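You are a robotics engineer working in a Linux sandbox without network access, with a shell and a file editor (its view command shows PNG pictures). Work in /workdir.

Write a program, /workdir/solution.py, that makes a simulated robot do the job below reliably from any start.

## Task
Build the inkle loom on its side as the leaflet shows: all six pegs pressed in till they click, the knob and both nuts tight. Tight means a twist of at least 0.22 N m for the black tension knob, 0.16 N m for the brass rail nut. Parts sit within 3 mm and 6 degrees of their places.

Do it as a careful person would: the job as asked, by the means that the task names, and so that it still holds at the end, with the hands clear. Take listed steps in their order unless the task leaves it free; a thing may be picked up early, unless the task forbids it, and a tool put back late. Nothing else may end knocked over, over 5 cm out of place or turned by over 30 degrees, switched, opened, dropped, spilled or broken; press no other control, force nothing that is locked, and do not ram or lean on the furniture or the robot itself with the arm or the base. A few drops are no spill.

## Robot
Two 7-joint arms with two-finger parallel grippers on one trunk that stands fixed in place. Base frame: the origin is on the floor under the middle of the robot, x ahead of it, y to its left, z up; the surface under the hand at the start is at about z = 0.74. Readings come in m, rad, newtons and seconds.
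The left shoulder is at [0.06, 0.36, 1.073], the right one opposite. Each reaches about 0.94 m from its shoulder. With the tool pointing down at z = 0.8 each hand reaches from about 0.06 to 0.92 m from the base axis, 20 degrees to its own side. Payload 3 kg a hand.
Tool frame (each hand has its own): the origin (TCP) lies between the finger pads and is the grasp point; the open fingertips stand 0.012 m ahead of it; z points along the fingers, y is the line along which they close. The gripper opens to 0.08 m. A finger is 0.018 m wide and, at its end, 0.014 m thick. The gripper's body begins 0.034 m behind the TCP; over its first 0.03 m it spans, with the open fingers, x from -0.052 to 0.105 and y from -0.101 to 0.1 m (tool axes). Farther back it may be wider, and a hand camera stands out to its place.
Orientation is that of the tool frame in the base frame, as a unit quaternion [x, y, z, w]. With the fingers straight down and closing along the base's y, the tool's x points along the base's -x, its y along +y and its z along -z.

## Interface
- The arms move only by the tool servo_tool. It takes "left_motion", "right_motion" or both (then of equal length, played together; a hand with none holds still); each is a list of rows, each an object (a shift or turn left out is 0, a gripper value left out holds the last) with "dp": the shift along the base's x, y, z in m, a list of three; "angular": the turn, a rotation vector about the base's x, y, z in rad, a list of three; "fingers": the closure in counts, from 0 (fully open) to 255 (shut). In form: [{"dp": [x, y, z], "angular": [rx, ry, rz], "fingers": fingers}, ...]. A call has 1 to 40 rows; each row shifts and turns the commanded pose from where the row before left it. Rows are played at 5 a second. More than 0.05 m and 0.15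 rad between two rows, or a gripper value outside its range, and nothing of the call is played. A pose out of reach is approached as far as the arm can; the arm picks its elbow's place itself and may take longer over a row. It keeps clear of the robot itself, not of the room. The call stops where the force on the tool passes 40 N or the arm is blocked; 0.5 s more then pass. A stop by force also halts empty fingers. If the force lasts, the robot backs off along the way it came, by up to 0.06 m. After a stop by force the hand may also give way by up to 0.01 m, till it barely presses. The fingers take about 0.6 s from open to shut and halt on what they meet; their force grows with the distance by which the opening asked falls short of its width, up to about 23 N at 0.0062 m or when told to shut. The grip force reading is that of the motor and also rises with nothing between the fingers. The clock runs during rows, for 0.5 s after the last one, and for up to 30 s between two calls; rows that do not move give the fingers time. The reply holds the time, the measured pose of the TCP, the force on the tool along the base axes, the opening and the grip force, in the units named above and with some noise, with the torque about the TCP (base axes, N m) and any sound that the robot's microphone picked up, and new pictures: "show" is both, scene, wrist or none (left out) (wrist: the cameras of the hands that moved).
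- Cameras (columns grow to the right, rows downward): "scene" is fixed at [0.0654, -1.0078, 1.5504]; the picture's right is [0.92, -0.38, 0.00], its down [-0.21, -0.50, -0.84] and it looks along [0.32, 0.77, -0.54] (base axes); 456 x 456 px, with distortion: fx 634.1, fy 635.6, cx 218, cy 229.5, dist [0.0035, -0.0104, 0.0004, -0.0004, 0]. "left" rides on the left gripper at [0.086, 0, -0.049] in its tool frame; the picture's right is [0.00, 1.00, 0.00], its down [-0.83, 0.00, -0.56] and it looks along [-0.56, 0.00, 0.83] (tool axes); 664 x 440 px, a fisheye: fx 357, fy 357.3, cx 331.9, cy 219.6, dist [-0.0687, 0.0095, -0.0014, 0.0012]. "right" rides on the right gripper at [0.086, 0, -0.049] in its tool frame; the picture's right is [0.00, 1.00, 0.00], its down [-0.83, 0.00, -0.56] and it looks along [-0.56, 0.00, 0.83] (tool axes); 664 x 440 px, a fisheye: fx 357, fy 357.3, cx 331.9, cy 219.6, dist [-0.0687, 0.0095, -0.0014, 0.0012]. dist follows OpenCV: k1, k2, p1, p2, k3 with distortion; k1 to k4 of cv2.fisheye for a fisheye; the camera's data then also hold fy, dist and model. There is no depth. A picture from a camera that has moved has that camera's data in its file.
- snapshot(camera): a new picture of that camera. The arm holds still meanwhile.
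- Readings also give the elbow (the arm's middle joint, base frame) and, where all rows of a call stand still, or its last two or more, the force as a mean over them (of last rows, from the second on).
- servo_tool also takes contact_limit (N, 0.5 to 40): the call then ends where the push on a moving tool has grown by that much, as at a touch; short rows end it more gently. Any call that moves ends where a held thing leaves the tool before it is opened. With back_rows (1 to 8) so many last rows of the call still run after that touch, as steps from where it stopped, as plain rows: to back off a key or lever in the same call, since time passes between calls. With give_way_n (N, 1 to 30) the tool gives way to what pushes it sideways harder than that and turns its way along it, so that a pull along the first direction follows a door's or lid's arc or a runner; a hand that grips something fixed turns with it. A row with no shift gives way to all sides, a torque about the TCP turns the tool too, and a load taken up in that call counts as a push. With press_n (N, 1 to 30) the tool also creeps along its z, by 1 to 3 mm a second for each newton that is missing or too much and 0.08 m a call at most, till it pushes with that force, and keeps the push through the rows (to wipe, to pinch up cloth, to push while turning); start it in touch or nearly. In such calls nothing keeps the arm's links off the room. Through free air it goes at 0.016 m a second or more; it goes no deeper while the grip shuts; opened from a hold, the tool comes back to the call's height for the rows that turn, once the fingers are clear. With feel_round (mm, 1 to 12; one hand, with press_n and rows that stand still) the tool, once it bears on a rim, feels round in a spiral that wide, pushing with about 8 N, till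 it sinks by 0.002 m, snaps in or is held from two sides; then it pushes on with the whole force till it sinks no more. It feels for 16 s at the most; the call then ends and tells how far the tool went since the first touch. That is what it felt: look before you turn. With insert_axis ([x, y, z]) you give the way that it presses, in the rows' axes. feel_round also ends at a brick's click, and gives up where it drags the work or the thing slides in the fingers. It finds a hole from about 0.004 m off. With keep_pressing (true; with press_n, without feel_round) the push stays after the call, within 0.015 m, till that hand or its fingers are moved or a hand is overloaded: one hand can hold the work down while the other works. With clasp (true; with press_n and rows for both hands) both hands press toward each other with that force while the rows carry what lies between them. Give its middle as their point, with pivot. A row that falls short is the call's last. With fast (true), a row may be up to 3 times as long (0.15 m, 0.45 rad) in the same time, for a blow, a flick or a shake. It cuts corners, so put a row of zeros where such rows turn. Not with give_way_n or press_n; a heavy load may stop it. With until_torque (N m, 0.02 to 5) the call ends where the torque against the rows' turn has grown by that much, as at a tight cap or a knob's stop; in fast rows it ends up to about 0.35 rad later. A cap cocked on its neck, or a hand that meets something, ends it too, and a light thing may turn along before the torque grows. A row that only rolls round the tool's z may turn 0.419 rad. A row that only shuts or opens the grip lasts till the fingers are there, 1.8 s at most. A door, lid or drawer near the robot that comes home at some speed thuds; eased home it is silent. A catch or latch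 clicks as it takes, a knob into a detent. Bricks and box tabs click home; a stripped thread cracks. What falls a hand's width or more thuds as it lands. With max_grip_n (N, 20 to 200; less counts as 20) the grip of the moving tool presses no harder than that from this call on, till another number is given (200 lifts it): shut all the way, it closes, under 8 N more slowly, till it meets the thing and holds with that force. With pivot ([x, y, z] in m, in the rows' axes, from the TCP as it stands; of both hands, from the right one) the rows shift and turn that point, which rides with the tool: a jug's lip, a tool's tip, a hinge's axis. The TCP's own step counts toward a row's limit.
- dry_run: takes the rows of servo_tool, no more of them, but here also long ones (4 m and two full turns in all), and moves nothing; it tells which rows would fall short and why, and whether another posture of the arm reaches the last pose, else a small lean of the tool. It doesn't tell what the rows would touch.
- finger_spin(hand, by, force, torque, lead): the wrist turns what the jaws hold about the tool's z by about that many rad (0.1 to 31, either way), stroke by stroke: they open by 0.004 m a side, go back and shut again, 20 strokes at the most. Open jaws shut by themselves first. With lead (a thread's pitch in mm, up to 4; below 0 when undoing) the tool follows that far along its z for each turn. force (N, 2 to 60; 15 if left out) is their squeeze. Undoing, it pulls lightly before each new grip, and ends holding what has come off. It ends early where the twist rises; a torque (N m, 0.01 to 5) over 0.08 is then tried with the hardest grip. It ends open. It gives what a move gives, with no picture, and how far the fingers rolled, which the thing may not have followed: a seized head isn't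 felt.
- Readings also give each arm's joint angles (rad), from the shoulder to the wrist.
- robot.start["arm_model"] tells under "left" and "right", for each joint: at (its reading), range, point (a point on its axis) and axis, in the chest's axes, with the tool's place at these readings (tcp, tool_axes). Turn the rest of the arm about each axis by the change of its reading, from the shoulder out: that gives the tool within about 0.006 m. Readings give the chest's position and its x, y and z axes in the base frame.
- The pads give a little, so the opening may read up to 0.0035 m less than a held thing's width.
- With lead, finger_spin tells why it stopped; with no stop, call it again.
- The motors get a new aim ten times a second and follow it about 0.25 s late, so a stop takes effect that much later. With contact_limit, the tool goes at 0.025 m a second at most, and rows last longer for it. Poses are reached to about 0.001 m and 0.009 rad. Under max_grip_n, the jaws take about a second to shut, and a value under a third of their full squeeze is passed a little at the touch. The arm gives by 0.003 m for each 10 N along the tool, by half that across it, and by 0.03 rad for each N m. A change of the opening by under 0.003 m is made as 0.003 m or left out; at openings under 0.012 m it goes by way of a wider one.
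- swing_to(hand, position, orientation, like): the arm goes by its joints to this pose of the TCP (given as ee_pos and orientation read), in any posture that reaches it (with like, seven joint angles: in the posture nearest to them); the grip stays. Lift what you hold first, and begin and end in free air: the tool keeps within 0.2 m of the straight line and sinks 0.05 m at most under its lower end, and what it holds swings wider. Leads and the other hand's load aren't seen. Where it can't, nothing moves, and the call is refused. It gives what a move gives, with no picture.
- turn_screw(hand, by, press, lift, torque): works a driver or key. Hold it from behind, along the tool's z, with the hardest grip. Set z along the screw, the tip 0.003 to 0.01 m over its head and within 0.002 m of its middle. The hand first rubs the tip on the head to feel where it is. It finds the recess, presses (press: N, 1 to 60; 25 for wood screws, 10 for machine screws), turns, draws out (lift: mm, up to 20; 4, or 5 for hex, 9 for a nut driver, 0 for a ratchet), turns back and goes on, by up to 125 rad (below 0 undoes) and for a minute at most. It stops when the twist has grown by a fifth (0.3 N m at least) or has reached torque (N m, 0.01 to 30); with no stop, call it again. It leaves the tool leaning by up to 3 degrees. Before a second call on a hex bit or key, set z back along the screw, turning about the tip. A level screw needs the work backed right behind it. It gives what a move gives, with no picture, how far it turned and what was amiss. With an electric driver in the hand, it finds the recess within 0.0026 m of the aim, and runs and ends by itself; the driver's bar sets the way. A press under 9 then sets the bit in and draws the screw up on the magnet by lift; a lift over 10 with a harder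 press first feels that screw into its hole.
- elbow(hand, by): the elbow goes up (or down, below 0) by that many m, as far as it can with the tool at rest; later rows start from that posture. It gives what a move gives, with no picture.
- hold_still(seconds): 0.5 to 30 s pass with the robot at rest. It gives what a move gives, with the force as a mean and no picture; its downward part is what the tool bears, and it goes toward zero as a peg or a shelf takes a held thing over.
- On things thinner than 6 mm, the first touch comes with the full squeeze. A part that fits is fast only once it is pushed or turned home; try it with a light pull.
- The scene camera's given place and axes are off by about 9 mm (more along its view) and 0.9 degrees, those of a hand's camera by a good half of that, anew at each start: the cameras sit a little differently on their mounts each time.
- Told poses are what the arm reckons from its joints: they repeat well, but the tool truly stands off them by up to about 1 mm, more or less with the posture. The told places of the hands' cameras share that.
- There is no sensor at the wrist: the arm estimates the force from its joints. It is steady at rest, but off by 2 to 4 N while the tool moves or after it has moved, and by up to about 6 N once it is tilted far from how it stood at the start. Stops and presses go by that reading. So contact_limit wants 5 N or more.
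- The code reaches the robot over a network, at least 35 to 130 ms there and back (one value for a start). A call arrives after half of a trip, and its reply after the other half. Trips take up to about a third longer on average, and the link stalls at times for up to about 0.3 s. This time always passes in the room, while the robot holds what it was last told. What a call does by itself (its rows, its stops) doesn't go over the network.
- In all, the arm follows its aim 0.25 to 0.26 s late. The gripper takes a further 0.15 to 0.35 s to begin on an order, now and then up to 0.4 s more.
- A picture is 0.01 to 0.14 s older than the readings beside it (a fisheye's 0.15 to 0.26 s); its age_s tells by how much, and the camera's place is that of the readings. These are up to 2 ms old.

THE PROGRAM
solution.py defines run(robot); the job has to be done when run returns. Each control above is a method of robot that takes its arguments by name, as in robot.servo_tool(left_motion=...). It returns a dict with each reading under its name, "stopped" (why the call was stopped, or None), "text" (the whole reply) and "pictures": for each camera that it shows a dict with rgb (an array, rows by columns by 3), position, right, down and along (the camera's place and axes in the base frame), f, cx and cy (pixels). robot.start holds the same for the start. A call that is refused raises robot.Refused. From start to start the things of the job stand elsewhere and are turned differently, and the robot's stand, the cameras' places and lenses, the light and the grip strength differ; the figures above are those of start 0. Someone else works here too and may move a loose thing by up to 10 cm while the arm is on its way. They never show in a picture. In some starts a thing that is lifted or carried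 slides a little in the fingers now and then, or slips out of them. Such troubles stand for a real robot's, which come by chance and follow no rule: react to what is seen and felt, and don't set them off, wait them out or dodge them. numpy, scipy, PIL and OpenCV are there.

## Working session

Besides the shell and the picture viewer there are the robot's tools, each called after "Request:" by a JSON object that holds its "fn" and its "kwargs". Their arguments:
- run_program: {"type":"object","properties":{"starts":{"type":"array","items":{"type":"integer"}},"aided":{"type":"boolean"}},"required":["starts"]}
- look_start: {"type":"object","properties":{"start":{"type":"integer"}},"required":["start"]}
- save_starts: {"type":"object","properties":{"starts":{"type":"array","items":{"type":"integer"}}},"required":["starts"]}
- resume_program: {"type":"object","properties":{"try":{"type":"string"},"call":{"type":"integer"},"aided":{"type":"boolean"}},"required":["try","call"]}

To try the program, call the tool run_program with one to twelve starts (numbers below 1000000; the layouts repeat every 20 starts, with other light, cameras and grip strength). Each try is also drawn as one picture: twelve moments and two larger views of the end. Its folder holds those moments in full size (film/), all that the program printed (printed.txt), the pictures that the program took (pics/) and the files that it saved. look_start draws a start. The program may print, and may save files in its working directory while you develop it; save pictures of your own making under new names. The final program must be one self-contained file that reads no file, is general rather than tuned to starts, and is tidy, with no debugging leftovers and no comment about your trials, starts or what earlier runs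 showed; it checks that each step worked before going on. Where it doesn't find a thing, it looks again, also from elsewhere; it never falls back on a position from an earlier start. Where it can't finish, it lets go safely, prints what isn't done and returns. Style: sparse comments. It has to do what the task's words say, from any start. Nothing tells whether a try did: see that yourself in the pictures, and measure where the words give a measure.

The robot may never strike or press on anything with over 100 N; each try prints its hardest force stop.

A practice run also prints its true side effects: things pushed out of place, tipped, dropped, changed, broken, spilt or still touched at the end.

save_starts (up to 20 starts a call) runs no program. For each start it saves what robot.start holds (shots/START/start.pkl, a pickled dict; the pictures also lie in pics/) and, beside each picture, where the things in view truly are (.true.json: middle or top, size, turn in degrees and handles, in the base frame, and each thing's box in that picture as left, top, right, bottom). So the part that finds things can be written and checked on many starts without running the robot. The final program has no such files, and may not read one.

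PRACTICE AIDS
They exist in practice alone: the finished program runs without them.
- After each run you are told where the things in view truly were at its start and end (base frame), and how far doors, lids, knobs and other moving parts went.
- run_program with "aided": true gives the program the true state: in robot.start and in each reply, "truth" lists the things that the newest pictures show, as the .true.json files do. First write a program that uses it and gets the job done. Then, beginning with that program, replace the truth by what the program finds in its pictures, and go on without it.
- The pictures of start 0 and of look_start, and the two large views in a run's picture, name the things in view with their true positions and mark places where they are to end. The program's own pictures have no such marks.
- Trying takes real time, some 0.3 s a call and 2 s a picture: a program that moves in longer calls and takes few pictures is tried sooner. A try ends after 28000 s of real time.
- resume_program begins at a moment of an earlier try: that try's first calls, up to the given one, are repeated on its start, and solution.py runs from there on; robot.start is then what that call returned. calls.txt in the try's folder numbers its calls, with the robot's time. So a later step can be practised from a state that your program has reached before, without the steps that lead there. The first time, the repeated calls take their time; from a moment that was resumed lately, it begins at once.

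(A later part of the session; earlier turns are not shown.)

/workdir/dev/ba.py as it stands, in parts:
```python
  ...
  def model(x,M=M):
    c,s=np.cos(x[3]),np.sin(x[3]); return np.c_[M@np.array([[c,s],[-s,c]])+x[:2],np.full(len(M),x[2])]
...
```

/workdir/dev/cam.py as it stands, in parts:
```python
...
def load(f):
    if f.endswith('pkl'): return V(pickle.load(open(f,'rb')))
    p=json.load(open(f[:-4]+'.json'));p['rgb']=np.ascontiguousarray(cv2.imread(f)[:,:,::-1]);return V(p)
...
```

View /workdir/dev/a.png

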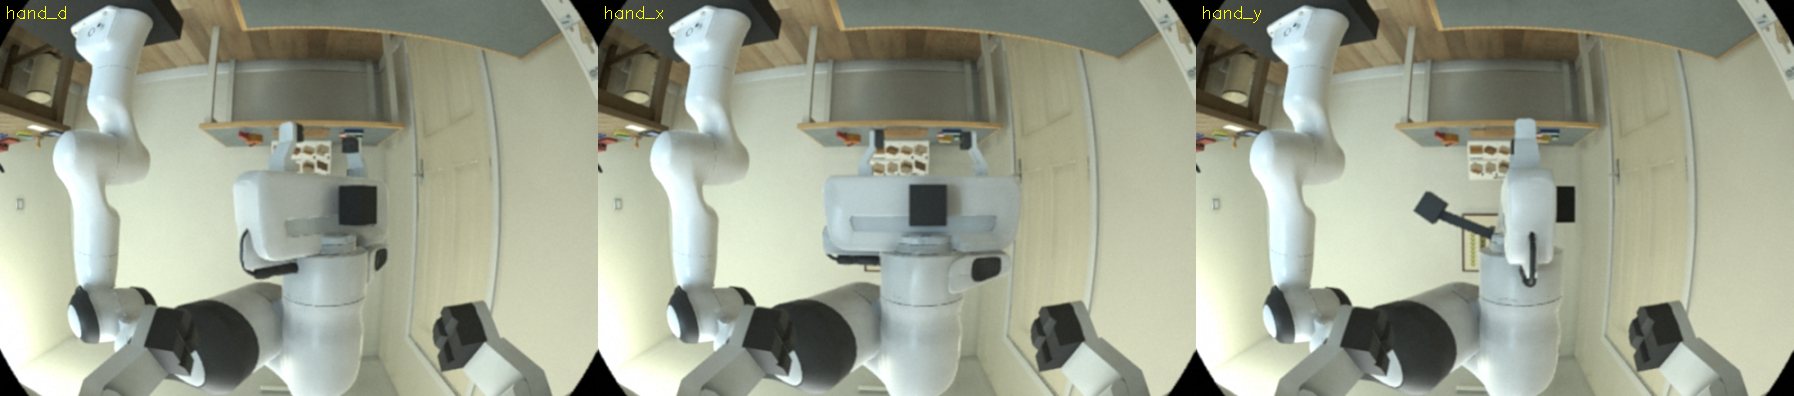

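```bash
mkdir -p /workdir/src; cd /workdir/src
cat > 1_base.py <<'EOF'
"""Builds the inkle loom: six pegs, washer, sleeve, knob, rail and two nuts."""
from collections import namedtuple
from itertools import product

import cv2
import numpy as np
from scipy.spatial.transform import Rotation

MM = 0.001
X, Y, Z = np.eye(3)
DOWN = np.diag([-1.0, 1.0, -1.0])
TABLE_Z, BOARD_Z, FRAME_Z = 0.74, 0.75, 0.769
SAFE_Z = 0.895


class Trouble(Exception):
    """A step did not work out."""


# ---------------------------------------------------------------- geometry

def rot(vector):
    return Rotation.from_rotvec(vector).as_matrix()


def rotvec(matrix):
    return Rotation.from_matrix(matrix).as_rotvec()


def pose(position=(0, 0, 0), axes=np.eye(3)):
    T = np.eye(4)
    T[:3, :3], T[:3, 3] = axes, position
    return T


def inverse(T):
    return pose(-T[:3, 3] @ T[:3, :3], T[:3, :3].T)


def apply(T, points):
    return np.asarray(points) @ T[:3, :3].T + T[:3, 3]


def shifted(T, by):
    return pose(T[:3, 3] + by, T[:3, :3])


def length(v):
    return np.linalg.norm(v, axis=-1)


def unit(v):
    return v / (length(v)[..., None] + 1e-12)


def angle(a, b):
    return np.arctan2(length(np.cross(a, b)), np.dot(a, b))


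def wrap(a):
    return (a + np.pi) % (2 * np.pi) - np.pi


def heading(v):
    return np.arctan2(v[1], v[0])


def turn_onto(a, b):
    """The smallest rotation that lays direction a along b."""
    axis = np.cross(a, b)
    return rot(unit(axis if length(axis) > 1e-9 else X) * angle(a, b))


def hand_axes(yaw, pitch=0.0):
    """Fingers down, closing level; a positive pitch raises the camera's side."""
    return rot(Z * yaw) @ rot(Y * pitch) @ DOWN


EOF
cat > 2_shapes.py <<'EOF'
# ---------------------------------------------------------------- shapes

Solid = namedtuple("Solid", "centre half round stuff")
Bore = namedtuple("Bore", "centre radius facing")
Shape = namedtuple("Shape", "name solids bores")


def block(x, y, z, stuff):
    low, high = np.array([x, y, z], float).T * MM
    return Solid((low + high) / 2, abs(high - low) / 2, False, stuff)


def rod(diameter, z, stuff, at=(0, 0)):
    half = np.array([diameter, diameter, z[1] - z[0]]) * MM / 2
    return Solid(np.array([*at, np.mean(z)]) * MM, half, True, stuff)


def bores(diameter, z, at=(0, 0)):
    return [Bore(np.array([*at, h]) * MM, diameter * MM / 2, facing) for h, facing in zip(z[::-1], (1, -1))]


# Sizes are in mm. The frame's origin is the middle of its long beam's upper face.
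HOLES = [(-35, 145), (-35, 82), (-35, 0), (65, 0), (130, 82), (130, 145)]
BOLT, STUDS = (-125, 113), [(-160, 0), (160, 0)]
BOLT_TIP, STUD_TIP, POST_TOP = 86, 104, 80
SOCKETS = list(product((-60, 0, 60), (-27.5, 27.5)))

FRAME = Shape("frame", [
    block((-180, 180), (-25, 25), (-19, 0), "wood"),
    block((-56, -14), (25, 167), (-19, 0), "wood"),
    block((109, 151), (25, 167), (-19, 0), "wood"),
    block((-180, -56), (92, 134), (-19, 0), "wood"),
    rod(8, (0, 57), "plain", BOLT), rod(8, (57, BOLT_TIP), "steel", BOLT),
    *[rod(19, (0, POST_TOP), "wood", at) for at in STUDS],
    *[rod(6, (POST_TOP, STUD_TIP), "steel", at) for at in STUDS],
], [bore for at in HOLES for bore in bores(12.3, (0,), at)])
BOARD = Shape("board", [block((-165, 165), (-370, 370), (-10, 0), "green")], [])
HOLDER = Shape("holder", [block((-85, 85), (-52.5, 52.5), (-18, 0), "dark wood")], [])
PEG = Shape("peg", [rod(19, (-80, 0), "wood"), rod(12, (-91, -80), "wood")], [])
WASHER = Shape("washer", [rod(32, (-1.5, 1.5), "steel")], bores(10, (-1.5, 1.5)))
SLEEVE = Shape("sleeve", [rod(28, (-35, 35), "dark wood")], bores(9, (-35, 35)))
KNOB = Shape("knob", [rod(37.5, (-5.5, 5.5), "black"), rod(18, (-11.5, -5.5), "black")], bores(8.6, (-11.5, 5.5)))
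NUT = Shape("nut", [rod(23.5, (-5.5, 5.5), "brass"), rod(13, (-11.5, -5.5), "brass")], bores(6.6, (-11.5, 5.5)))
RAIL = Shape("rail", [block((-180, 180), (-16, 16), (-6, 6), "dark wood")],
             [bore for at in STUDS for bore in bores(7.4, (-6, 6), at)])


def hand_shape(opening):
    gap = opening / MM / 2
    fingers = [block((-9.5, 9.5), side * np.array([gap + inner, gap + outer]), z, "hand")
               for side in (-1, 1)
               for inner, outer, z in ((0, 14, (-8, 12)), (3, 20, (-20, -8)), (6, 27, (-34, -20)))]
    return Shape("hand", fingers + [
        block((-24, 24), (-102, 102), (-60, -34), "hand"),
        block((-33, 33), (-102, 102), (-110, -60), "hand"),
        block((-53, -24), (-20, 20), (-88, -46), "hand"),
        block((66, 106), (-17, 17), (-72, -34), "camera"),
        block((-55, 55), (-90, 90), (-150, -110), "hand"),
        block((-55, 55), (-55, 55), (-280, -150), "hand"),
    ], [])


class Thing:
    """A shape at a pose, which is given in the frame of its parent if it has one."""

    def __init__(self, shape, local, parent=None):
        self.shape, self.local, self.parent = shape, local, parent

    @property
    def T(self):
        return self.local if self.parent is None else self.parent.T @ self.local

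    @property
    def position(self):
        return self.T[:3, 3]

    @property
    def axis(self):
        return self.T[:3, 2]

    def put(self, T, parent=None):
        self.local, self.parent = T if parent is None else inverse(parent.T) @ T, parent
        return self

    def copy(self):
        return Thing(self.shape, self.T.copy())


def surface_points(solid, spacing):
    ticks = [np.linspace(-h, h, int(2 * h / spacing) + 2) for h in solid.half]
    if solid.round:
        turn = np.linspace(0, 2 * np.pi, int(6.3 * solid.half[0] / spacing) + 8, endpoint=False)
        points = np.array([(solid.half[0] * np.cos(a), solid.half[0] * np.sin(a), z) for a in turn for z in ticks[2]])
    else:
        points = np.stack(np.meshgrid(*ticks), -1).reshape(-1, 3)
        points = points[(abs(points) > solid.half - 1e-9).any(1)]
    return points + solid.centre


def skin(shape, spacing=0.004):
    return np.vstack([surface_points(s, spacing) for s in shape.solids])


class Scene:
    """The solids of some things, for distances and sight lines."""

    def __init__(self, things):
        pairs = [(thing.T, solid) for thing in things for solid in thing.shape.solids]
        self.axes = np.array([T[:3, :3] for T, _ in pairs]).reshape(-1, 3, 3)
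        self.centre = np.array([apply(T, s.centre) for T, s in pairs]).reshape(-1, 3)
        self.half = np.array([s.half for _, s in pairs]).reshape(-1, 3)
        self.round = np.array([s.round for _, s in pairs], bool)
        self.stuff = np.array([s.stuff for _, s in pairs] + ["nothing"])

    def distances(self, points, which=slice(None)):
        q = abs((points - self.centre[which, None]) @ self.axes[which])
        rods = self.round[which]
        q[rods, :, :2] = np.hypot(q[rods, :, 0], q[rods, :, 1])[..., None]
        q -= self.half[which, None]
        q[rods, :, 1] = -1
        return length(np.maximum(q, 0)) + np.minimum(q.max(2), 0)

    def clearance(self, points, enough=0.03):
        middle = points.mean(0)
        near = self.distances(middle[None])[:, 0] < length(points - middle).max() + enough
        return min(self.distances(points, near).min(), enough) if near.any() else enough

    def cast(self, origin, rays):
        """How far each ray goes and what stuff it meets."""
        o = (origin - self.centre[:, None]) @ self.axes
        d = rays @ self.axes + 1e-12
        a, b = (-self.half[:, None] - o) / d, (self.half[:, None] - o) / d
        enter, leave = np.minimum(a, b).max(2), np.maximum(a, b).min(2)
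        o, d, radius = o[self.round, :, :2], d[self.round, :, :2], self.half[self.round, :1]
        dd, od = (d * d).sum(2), (o * d).sum(2)
        root = od * od - dd * ((o * o).sum(2) - radius ** 2)
        chord = np.sqrt(np.maximum(root, 0))
        enter[self.round] = np.maximum(enter[self.round], (-od - chord) / dd)
        leave[self.round] = np.where(root > 0, np.minimum(leave[self.round], (chord - od) / dd), -1)
        reach = np.vstack([np.where((enter < leave) & (enter > 0), enter, np.inf), np.full(len(rays), 9.0)])
        return reach.min(0), self.stuff[reach.argmin(0)]


EOF
cat > 4_arm.py <<'EOF'
# ---------------------------------------------------------------- arms

class Chain:
    """Kinematics of one arm, for many postures at once."""

    def __init__(self, model, chest):
        self.rest = np.array(model["at"])
        self.low, self.high = np.array(model["range"]).T
        self.points = apply(chest, model["point"])
        self.axes = unit(np.array(model["axis"]) @ chest[:3, :3].T)
        self.tool = chest @ pose(model["tcp"], rot(rotvec(np.array(model["tool_axes"]).T)))
        self.shoulder = self.points[0]

    def forward(self, q):
        T, axes, points = np.tile(np.eye(4), (len(q), 1, 1)), [], []
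        for axis, point, turn in zip(self.axes, self.points, (q - self.rest).T):
            axes.append(T[:, :3, :3] @ axis)
            points.append(T[:, :3, :3] @ point + T[:, :3, 3])
            step = np.tile(np.eye(4), (len(q), 1, 1))
            step[:, :3, :3] = rot(turn[:, None] * axis)
            step[:, :3, 3] = point - step[:, :3, :3] @ point
            T = T @ step
        return T @ self.tool, np.stack(axes, 1), np.stack(points, 1)

    def solve(self, goals, seed=None):
        """Joint angles with the elbow up, and how far (rad) they stay from any limit."""
        goals = np.array(goals)
        q = np.tile([0.0, 0.1, 0.0, 2.0, 0.0, 1.0, 0.0] if seed is None else seed, (len(goals), 1))
        if seed is None:
            wrist = goals[:, :3, 3] - 0.2 * goals[:, :3, 2] - self.shoulder
            q[:, 0] = heading(wrist.T) * np.sign(self.axes[0, 2])
            T, axes, _ = self.forward(q)
            swing = np.einsum("nji,nj->ni", T[:, :3, :3], goals[:, :3, 1])
            middle = (self.low[6] + self.high[6]) / 2
            roll = np.arctan2(-swing[:, 0], swing[:, 1]) * np.sign((axes[:, 6] * T[:, :3, 2]).sum(1))
            q[:, 6] = middle + wrap(roll - middle)
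        for k in range(24):
            T, axes, points = self.forward(q)
            miss = np.hstack([goals[:, :3, 3] - T[:, :3, 3],
                              0.3 * rotvec(goals[:, :3, :3] @ T[:, :3, :3].transpose(0, 2, 1))])
            J = np.concatenate([np.cross(axes, T[:, None, :3, 3] - points), 0.3 * axes], 2)
            pull = -0.3 * q * [0, 0, 1, 0, 0, 0, 0] * (k < 16)
            rest = miss - np.einsum("nji,nj->ni", J, pull)
            step = pull + (J @ np.linalg.solve(J.transpose(0, 2, 1) @ J + 1e-4 * np.eye(6), rest[..., None]))[..., 0]
            q = np.clip(q + step / np.maximum(1, abs(step).max(1) / 0.4)[:, None], self.low, self.high)
        room = np.minimum(np.minimum(q - self.low, self.high - q).min(1), q[:, 3] - 0.6)
        return q, np.where(length(miss) < 0.001, room, -1.0)


class Arm:
    def __init__(self, robot, side, readings):
        self.robot, self.side, self.readings = robot, side, readings
        chest = pose(readings["chest position"], np.array(readings["chest axes"]).T)
        self.chain = Chain(readings["arm_model"][side], chest)
        self.lens = np.zeros(6)
        self.load = None

    def read(self, name):
        return np.array(self.readings[f"{self.side}_{name}"], float)

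    @property
    def T(self):
        return pose(self.read("ee_pos"), Rotation.from_quat(self.read("orientation")).as_matrix())

    @property
    def opening(self):
        return float(self.read("width"))

    @property
    def push(self):
        return self.read("wrist_force")[2]

    def call(self, control, **arguments):
        reply = getattr(self.robot, control)(**arguments)
        self.readings.update(reply)
        return reply

    def play(self, rows, **options):
        for first in range(0, len(rows), 40):
            reply = self.call("servo_tool", **{self.side + "_motion": rows[first:first + 40]}, **options)
            if reply["stopped"]:
                break
        return reply

    def line(self, goal, step=0.035):
        """Poses along the straight way to the goal."""
        shift, turn = goal[:3, 3] - self.T[:3, 3], rotvec(goal[:3, :3] @ self.T[:3, :3].T)
        count = int(max(length(shift) / step, length(turn) / 0.13)) + 1
        return [pose(self.T[:3, 3] + s * shift, rot(s * turn) @ self.T[:3, :3]) for s in np.arange(1, count + 1) / count]

    def rows(self, poses):
        return [{"dp": (b[:3, 3] - a[:3, 3]).tolist(), "angular": rotvec(b[:3, :3] @ a[:3, :3].T).tolist()}
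                for a, b in zip([self.T] + poses, poses)]

    def move(self, goal, step=0.035, **options):
        return self.play(self.rows(self.line(goal, step)), **options)

    def shift(self, by, step=0.035, **options):
        return self.move(shifted(self.T, by), step, **options)

    def open(self, width):
        return self.play([{"fingers": int(np.clip(255 * (1 - width / 0.08), 0, 255))}])

    def rest(self, seconds=0.5):
        return self.call("hold_still", seconds=seconds)

    def swing(self, goal, joints):
        quaternion = Rotation.from_matrix(goal[:3, :3]).as_quat()
        return self.call("swing_to", hand=self.side, position=goal[:3, 3].tolist(),
                         orientation=quaternion.tolist(), like=joints.tolist())


EOF
cat > /workdir/build.sh <<'EOF'
#!/bin/bash
cat /workdir/src/[0-9]_*.py > /workdir/dev/sol.py
EOF
chmod +x /workdir/build.sh; /workdir/build.sh; cd /workdir
cat > dev/t.py <<'EOF'
import sys,pickle,time; sys.path.insert(0,'/workdir/dev')
from sol import *
np.set_printoptions(precision=3,suppress=True,linewidth=200)
s=pickle.load(open('shots/0/start.pkl','rb'))
for side in ('left','right'):
    a=Arm(None,side,s)
    print(a.chain.forward(a.read('joint angles')[None])[0][0][:3,3],a.T[:3,3])
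    G=[pose([0.55,0,0.85],hand_axes(y,p)) for y in np.arange(-3,3.1,1.0) for p in (-0.4,0,0.8)]
    t=time.time(); q,room=a.chain.solve(G); print(time.time()-t)
    for g,qq,r in zip(G,q,room): print(qq,round(r,2))
EOF
python3 dev/t.py
```

```text
[0.622 0.224 1.066] [0.622 0.224 1.066]
0.010414600372314453
[ 0.561  0.632  0.005  1.712  0.281  1.124 -2.599] 1.05
[ 0.634  0.492  0.     1.999 -0.     0.65  -2.367] 1.04
[ 0.75   0.462 -0.062  2.123 -1.633  0.54  -0.823] 0.91
[ 0.547  0.496  0.024  2.006  0.635  0.685 -1.939] 1.03
[ 0.634  0.492  0.     1.999 -0.     0.65  -1.367] 1.04
[ 0.841  0.675 -0.016  1.722 -0.765  1.236 -0.726] 1.05
[ 0.538  0.453  0.144  2.212  0.592  0.124 -0.921] 0.7
[ 0.634  0.492  0.     1.999 -0.     0.65  -0.367] 1.04
[ 0.713  1.003 -0.003  1.085 -0.211  1.826 -0.26 ] 0.49
[ 0.693  0.451 -0.086  2.16  -0.768  0.277  1.338] 0.74
[ 0.634  0.492  0.     1.999 -0.     0.65   0.634] 1.04
[0.505 0.924 0.005 1.238 0.356 1.702 0.421] 0.64
[ 0.781  0.53  -0.072  1.932 -0.507  0.809  2.077] -1.0
[ 0.634  0.492  0.     1.999 -0.     0.65   1.634] 0.44
[0.426 0.595 0.025 1.877 0.944 1.048 0.793] 1.13
[ 0.685  0.662 -0.003  1.652 -0.185  1.196 -3.501] 0.15
[ 0.631  0.492  0.003  1.999 -0.002  0.65  -3.648] 0.0
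[-0.214  0.75   0.661  2.295 -0.59  -0.354 -3.484] 0.16
[ 0.584  0.663  0.003  1.649  0.179  1.2   -2.793] 0.85
[ 0.634  0.492  0.     1.999 -0.     0.65  -2.65 ] 1.0
[ 0.755  0.462 -0.135  2.109 -2.018  0.335 -0.702] 0.84
[ 0.521 -0.236  1.084] [ 0.521 -0.235  1.084]
0.009962081909179688
[ 0.583  0.663  0.003  1.649  0.179  1.2   -2.793] 0.85
[ 0.634  0.491 -0.     2.     0.     0.65  -2.649] 1.0
[ 0.754  0.461 -0.135  2.11  -2.018  0.335 -0.702] 0.84
[ 0.685  0.661 -0.003  1.652 -0.184  1.196 -3.501] 0.15
[ 0.631  0.491  0.002  2.    -0.002  0.65  -3.648] 0.0
[-0.214  0.749  0.661  2.295 -0.59  -0.355 -3.484] 0.16
[ 0.781  0.53  -0.073  1.932 -0.507  0.809  2.077] -1.0
[ 0.634  0.491 -0.     2.     0.     0.65   1.634] 0.44
[0.426 0.595 0.025 1.878 0.945 1.048 0.793] 1.13
[ 0.693  0.45  -0.086  2.161 -0.768  0.278  1.339] 0.74
[ 0.634  0.491 -0.     2.     0.     0.65   0.634] 1.04
[0.505 0.923 0.005 1.239 0.357 1.702 0.421] 0.64
[ 0.538  0.452  0.144  2.212  0.593  0.124 -0.92 ] 0.7
[ 0.634  0.491 -0.     2.     0.     0.65  -0.366] 1.04
[ 0.713  1.002 -0.003  1.086 -0.211  1.826 -0.26 ] 0.49
[ 0.547  0.495  0.024  2.006  0.635  0.685 -1.939] 1.03
[ 0.634  0.491 -0.     2.     0.     0.65  -1.366] 1.04
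[ 0.841  0.675 -0.016  1.723 -0.765  1.236 -0.726] 1.05
[ 0.561  0.632  0.005  1.712  0.281  1.124 -2.599] 1.05
[ 0.634  0.491 -0.     2.     0.     0.65  -2.366] 1.04
[ 0.749  0.461 -0.062  2.124 -1.633  0.54  -0.823] 0.91
```

```bash
cd /workdir/src
cat > 3_vision.py <<'EOF'
# ---------------------------------------------------------------- pictures

CAMERA = np.array([0.086, 0.0, -0.049])
GAZE = np.array([-0.5625, 0.0, 0.8268])


class View:
    """A picture of a hand's fisheye camera. lens holds the mounting error: a shift, then a turn."""

    def __init__(self, picture, hand, lens):
        self.picture, self.hand, self.lens = picture, hand, lens
        axes = np.array([picture["right"], picture["down"], picture["along"]]).T
        self.told = pose(picture["position"], rot(rotvec(axes)))
        self.focal = np.array([picture["f"], picture["fy"]])
        self.middle = np.array([picture["cx"], picture["cy"]])
        self.bend = np.append(picture["dist"][3::-1], 1)
        self.rgb = picture["rgb"].astype(np.float32)

    @property
    def T(self):
        return self.told @ pose(self.lens[:3], rot(self.lens[3:]))

    def project(self, points):
        q = apply(inverse(self.T), points)
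        r = length(q[..., :2]) + 1e-12
        theta = np.arctan2(r, q[..., 2])
        return self.middle + self.focal * q[..., :2] * (theta * np.polyval(self.bend, theta ** 2) / r)[..., None]

    def rays(self, pixels):
        q = (np.asarray(pixels, float) - self.middle) / self.focal
        theta = bent = length(q)
        for _ in range(8):
            theta = bent / np.polyval(self.bend, theta ** 2)
        return np.concatenate([unit(q) * np.sin(theta)[..., None], np.cos(theta)[..., None]], -1) @ self.T[:3, :3].T

    def on_level(self, pixels, z):
        rays, eye = self.rays(pixels), self.T[:3, 3]
        return eye + rays * ((z - eye[2]) / np.minimum(rays[..., 2:], -0.01))

    def shows(self, pixels, margin=6):
        size = np.array(self.rgb.shape[1::-1])
        inside = ((pixels > margin) & (pixels < size - 1 - margin)).all(-1)
        return inside & (length((pixels - self.middle) / self.focal) < 0.95)


def sample(image, pixels):
    pixels = pixels.astype(np.float32)
    return cv2.remap(image, pixels[..., 0], pixels[..., 1], cv2.INTER_LINEAR, borderMode=cv2.BORDER_REPLICATE)


EOF
cat > 5_cell.py <<'EOF'
# ---------------------------------------------------------------- moving and looking

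class Cell:
    """The two arms and what is known of the things before them."""

    def __init__(self, robot):
        self.robot = robot
        readings = dict(robot.start)
        self.arms = self.left, self.right = Arm(robot, "left", readings), Arm(robot, "right", readings)
        table = Shape("table", [block((0, 1500), (-1500, 1500), (-50, 0), "table")], [])
        self.things = [Thing(table, pose(Z * TABLE_Z))]

    def other(self, arm):
        return self.right if arm is self.left else self.left

    def scene(self, *without):
        loads = [arm.load for arm in self.arms]
        return Scene([thing for thing in self.things if thing not in without and thing not in loads])

    def body(self, arm, opening=None, spacing=0.012):
        """Points on the hand and its load, in the tool's frame."""
        points = skin(hand_shape(arm.opening if opening is None else opening), spacing)
        if arm.load:
            points = np.vstack([points, apply(arm.load.local, skin(arm.load.shape, spacing))])
        return points

    def park(self, arm):
        side = np.sign(arm.chain.shoulder[1])
        if abs(arm.T[1, 3]) < 0.55:
            self.travel(arm, pose([0.38, 0.62 * side, 1.02], hand_axes(0.7 * side)))

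    def travel(self, arm, goal):
        """Goes straight where the way is free, else up, across and down."""
        points, scene = self.body(arm), self.scene()
        joints, room = arm.chain.solve([goal])
        if room[0] < 0:
            raise Trouble("a place is out of reach")
        blend = np.linspace(0, 1, 61)[:, None]
        swing = arm.chain.forward(arm.read("joint angles") * (1 - blend) + joints * blend)[0]
        turns = np.array([rotvec(T[:3, :3]  @ S[:3, :3].T) for S, T in zip(swing, swing[1:])])
        if length(turns).sum() < 2.6:
            way = arm.line(goal)
            if all(scene.clearance(apply(T, points)) > 0.02 for T in way) and self.playable(arm, way):
                return arm.play(arm.rows(way))
        level = SAFE_Z - min((points @ T[2, :3]).min() for T in swing)
        start, end = (shifted(T, Z * max(0, level - T[2, 3])) for T in (arm.T, goal))
        count = int(max(length(end[:3, 3] - start[:3, 3]) / 0.04, length(turns).max() * 60 / 0.13)) + 1
        blend = np.arange(1, count + 1)[:, None] / count
        swing = arm.chain.forward(arm.read("joint angles") * (1 - blend) + joints * blend)[0]
        way = [pose(start[:3, 3] * (1 - s) + end[:3, 3] * s, T[:3, :3]) for s, T in zip(blend, swing)]
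        if start[2, 3] > arm.T[2, 3]:
            arm.move(start)
        if self.playable(arm, way):
            arm.play(arm.rows(way))
        else:
            print("SWING")
            start, end = (shifted(T, Z * max(0, level + 0.05 - T[2, 3])) for T in (arm.T, goal))
            arm.move(start)
            arm.swing(end, arm.chain.solve([end], joints[0])[0][0])
        return arm.move(goal)

    def playable(self, arm, way):
        rows = arm.rows(way[(len(way) - 1) % 2::2] if len(way) > 40 else way)
        return "short" not in self.robot.dry_run(**{arm.side + "_motion": rows})["text"]

    def snap(self, arm):
        arm.rest(0.6)
        picture = self.robot.snapshot(camera=arm.side)["pictures"][arm.side]
        return View(picture, Thing(hand_shape(arm.opening), arm.T), arm.lens)

    def look(self, arm, target, distance, yaw=0.0, pitch=0.3):
        """A picture of the target from about the given direction; yaw counts from the arm's own heading."""
        yaw += heading(target - arm.chain.shoulder)
        choices = sorted(product(np.arange(-6, 7) * 0.35, (0, -0.25, 0.25, -0.5), (0, 0.03, 0.07, 0.12)),
                         key=lambda c: abs(c[0]) + 2 * abs(c[1]) + 12 * c[2])
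        goals = []
        for turn, tip, back in choices:
            axes = hand_axes(yaw + turn, max(pitch + tip, -0.3))
            goals.append(pose(target - axes @ (GAZE * (distance + back) + CAMERA), axes))
        points, scene = self.body(arm), self.scene()
        for goal, room in zip(goals, arm.chain.solve(goals)[1]):
            if room > 0.2 and scene.clearance(apply(goal, points)) > 0.025:
                self.travel(arm, goal)
                return self.snap(arm)
        raise Trouble("no place to look from")


EOF
/workdir/build.sh; cd /workdir
cat > dev/collect.py <<'EOF'
import sys,pickle,time; sys.path.insert(0,'/workdir/dev')
from sol import *
class Spy:
    def __init__(s,robot):
        s.r=robot; s.start=robot.start; s.Refused=robot.Refused; s.truth={}; s.last=None; s.add(robot.start.get('truth'))
    def add(s,t):
        s.last=t
        for x in t or []:
            s.truth[(x['name'],tuple(np.round(x['centre'],2)))]=x
    def __getattr__(s,n):
        def f(**k):
            r=getattr(s.r,n)(**k)
            if n=='snapshot': s.add(r.get('truth'))
            if r.get('stopped'): print('STOP',n,r['stopped'])
            return r
        return f
    def get(s,name): return [x for x in s.truth.values() if x['name']==name]
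def run(robot):
    spy=Spy(robot); c=Cell(spy); out={}; t0=time.time()
    def keep(name,v,arm): out[name]=dict(picture=v.picture,T=v.hand.T,opening=arm.opening,side=arm.side)
    for arm,s in ((c.left,1),(c.right,-1)):
        ax=hand_axes(0,0.5)
        c.travel(arm,pose(np.array([0.47,0.22*s,1.15])-ax@CAMERA,ax))
    for arm in c.arms: keep('over_'+arm.side,c.snap(arm),arm)
    f=spy.get('loom frame')[0]; R=rot(Z*np.radians(f['yaw'])); o=np.array(f['centre'])-R@[0,0.071,0]; o[2]=FRAME_Z
    frame=Thing(FRAME,pose(o,R)); b=spy.get('green project board')[0]
    board=Thing(BOARD,pose([*b['centre'][:2],BOARD_Z],rot(Z*np.radians(b['yaw']+90))))
    c.things+=[frame,board,Thing(Shape('l',[block((0,10),(-450,450),(0,330),'x')],[]),pose([185*MM,0,-0.01],rot(Y*0.6)),board)]
    c.things+=[Thing(PEG,pose([*p['centre'][:2],0.847])) for p in spy.get('warp peg')]
    c.things+=[Thing(SLEEVE,pose(p['centre'])) for p in spy.get('dark tension sleeve')]
    mid=apply(frame.T,[0.02,0.07,0])
    for arm in (c.left,c.right):
        c.park(c.other(arm))
        for k,(d,y,p) in enumerate([(0.26,-1.7,0.1),(0.22,-0.9,0.6),(0.3,0,-0.1),(0.22,0.7,0.6),(0.25,1.5,0.1)]):
            keep(f'cal_{arm.side}{k}',c.look(arm,mid,d,y,p),arm)
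        if arm is c.left:
            h=np.array(spy.get('warp peg holder')[0]['centre']); h[2]=0.82
            for k,(d,y,p) in enumerate([(0.2,0,0.5),(0.2,-1.3,0.1)]): keep(f'holder{k}',c.look(arm,h,d,y,p),arm)
    arm=c.right
    parts=[x for n in ('steel loom washer','dark tension sleeve','black tension knob','brass rail nut') for x in spy.get(n)]
    for i,x in enumerate(parts):
        for k,(d,y,p) in enumerate([(0.2,-0.9,0.0),(0.2,0.7,0.3)]):
            keep(f"part{i}_{k}",c.look(arm,np.array(x['centre']),d,y*(1-2*(i%2)),p),arm)
    r=np.array(spy.get('dark side rail')[0]['centre'])
    if r[1]>0.05: c.park(arm); arm=c.left
    for k,(d,y,p) in enumerate([(0.25,0,0.6),(0.25,-1.0,0.2)]): keep(f'rail{k}',c.look(arm,r,d,y-heading(r-arm.chain.shoulder),p),arm)
    pickle.dump(dict(views=out,truth=list(spy.truth.values()),parts=parts),open('data.pkl','wb'))
    print('done',len(out),time.time()-t0,c.left.readings['t'])
EOF
cat > solution.py <<'EOF'
import sys; sys.path.insert(0,'/workdir/dev')
from collect import run
EOF
```

```text
(no output)
```

Request:
{"fn": "run_program", "kwargs": {"starts": [2,14], "aided": true}}

```text
start 2: the program ran to its end; ended at 124 s after 111 calls; force stops 0; side effects: none; picture: runs/012_start2/film.png
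truly, at the start (base frame, m): loom frame middle [0.492, 0.011, 0.812], turned -78.0 degrees; steel loom washer middle [0.375, -0.223, 0.758], turned -90.0 degrees; dark tension sleeve middle [0.396, -0.336, 0.785], turned -175.0 degrees; dark side rail middle [0.272, 0.159, 0.76], turned 95.0 degrees; warp peg middle [0.385, 0.352, 0.801], turned -90.0 degrees; warp peg middle [0.385, 0.297, 0.801], turned -90.0 degrees; warp peg middle [0.445, 0.352, 0.801], turned -90.0 degrees; warp peg middle [0.445, 0.297, 0.801], turned -90.0 degrees; warp peg middle [0.505, 0.352, 0.801], turned -90.0 degrees; warp peg middle [0.505, 0.297, 0.801], turned -90.0 degrees; black tension knob middle [0.558, -0.295, 0.758], turned 124.0 degrees; brass rail nut middle [0.528, -0.37, 0.752], turned 3.0 degrees; brass rail nut middle [0.563, -0.224, 0.758], turned 22.0 degrees; warp peg holder middle [0.445, 0.324, 0.759], turned -90.0 degrees; loom leaflet middle [0.752, -0.083, 0.873], turned -91.0 degrees; green project board middle [0.435, 0.027, 0.748], turned -90.0 degrees
truly, at the end (base frame, m): loom frame middle [0.492, 0.011, 0.812], turned -78.0 degrees; steel loom washer middle [0.375, -0.223, 0.758], turned -90.0 degrees; dark tension sleeve middle [0.396, -0.336, 0.785], turned -175.0 degrees; dark side rail middle [0.272, 0.159, 0.76], turned 95.0 degrees; warp peg middle [0.385, 0.352, 0.801], turned -90.0 degrees; warp peg middle [0.385, 0.297, 0.801], turned -90.0 degrees; warp peg middle [0.445, 0.352, 0.801], turned -90.0 degrees; warp peg middle [0.445, 0.297, 0.801], turned -90.0 degrees; warp peg middle [0.505, 0.352, 0.801], turned -90.0 degrees; warp peg middle [0.505, 0.297, 0.801], turned -90.0 degrees; black tension knob middle [0.558, -0.295,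 0.758], turned 124.0 degrees; brass rail nut middle [0.528, -0.37, 0.752], turned 3.0 degrees; brass rail nut middle [0.563, -0.224, 0.758], turned 22.0 degrees; green project board middle [0.435, 0.027, 0.748], turned -90.0 degrees; warp peg holder middle [0.445, 0.324, 0.759], turned -90.0 degrees
done 26 102.24386286735535 123.6

start 14: the program ran to its end; ended at 115 s after 111 calls; force stops 0; side effects: none; picture: runs/012_start14/film.png
truly, at the start (base frame, m): loom frame middle [0.623, -0.024, 0.812], turned -89.0 degrees; steel loom washer middle [0.533, -0.276, 0.758], turned -89.0 degrees; dark tension sleeve middle [0.717, -0.315, 0.785], turned 39.0 degrees; dark side rail middle [0.419, -0.264, 0.752], turned -89.0 degrees; warp peg middle [0.53, 0.299, 0.801], turned -89.0 degrees; warp peg middle [0.531, 0.244, 0.801], turned -89.0 degrees; warp peg middle [0.59, 0.3, 0.801], turned -89.0 degrees; warp peg middle [0.591, 0.245, 0.801], turned -89.0 degrees; warp peg middle [0.65, 0.301, 0.801], turned -89.0 degrees; warp peg middle [0.651, 0.246, 0.801], turned -89.0 degrees; black tension knob middle [0.649, -0.294, 0.758], turned 103.0 degrees; brass rail nut middle [0.578, -0.37, 0.758], turned -145.0 degrees; brass rail nut middle [0.695, -0.417, 0.752], turned -175.0 degrees; warp peg holder middle [0.591, 0.272, 0.759], turned -89.0 degrees; green project board middle [0.587, -0.025, 0.748], turned -89.0 degrees
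truly, at the end (base frame, m): loom frame middle [0.623, -0.024, 0.812], turned -89.0 degrees; steel loom washer middle [0.533, -0.276, 0.758], turned -89.0 degrees; dark tension sleeve middle [0.717, -0.315, 0.785], turned 39.0 degrees; dark side rail middle [0.419, -0.264, 0.752], turned -89.0 degrees; warp peg middle [0.53, 0.299, 0.801], turned -89.0 degrees; warp peg middle [0.531, 0.244, 0.801], turned -89.0 degrees; warp peg middle [0.59, 0.3, 0.801], turned -89.0 degrees; warp peg middle [0.591, 0.245, 0.801], turned -89.0 degrees; warp peg middle [0.65, 0.301, 0.801], turned -89.0 degrees; warp peg middle [0.651, 0.246, 0.801], turned -89.0 degrees; black tension knob middle [0.649, -0.294, 0.758], turned 103.0 degrees; brass rail nut middle [0.578, -0.37, 0.758], turned -145.0 degrees; brass rail nut middle [0.695, -0.417, 0.752], turned -175.0 degrees; green project board middle [0.587, -0.025, 0.748], turned -89.0 degrees; swift arm middle [0.68, 0.692, 0.748], turned -90.0 degrees
done 26 98.59366393089294 114.8
```

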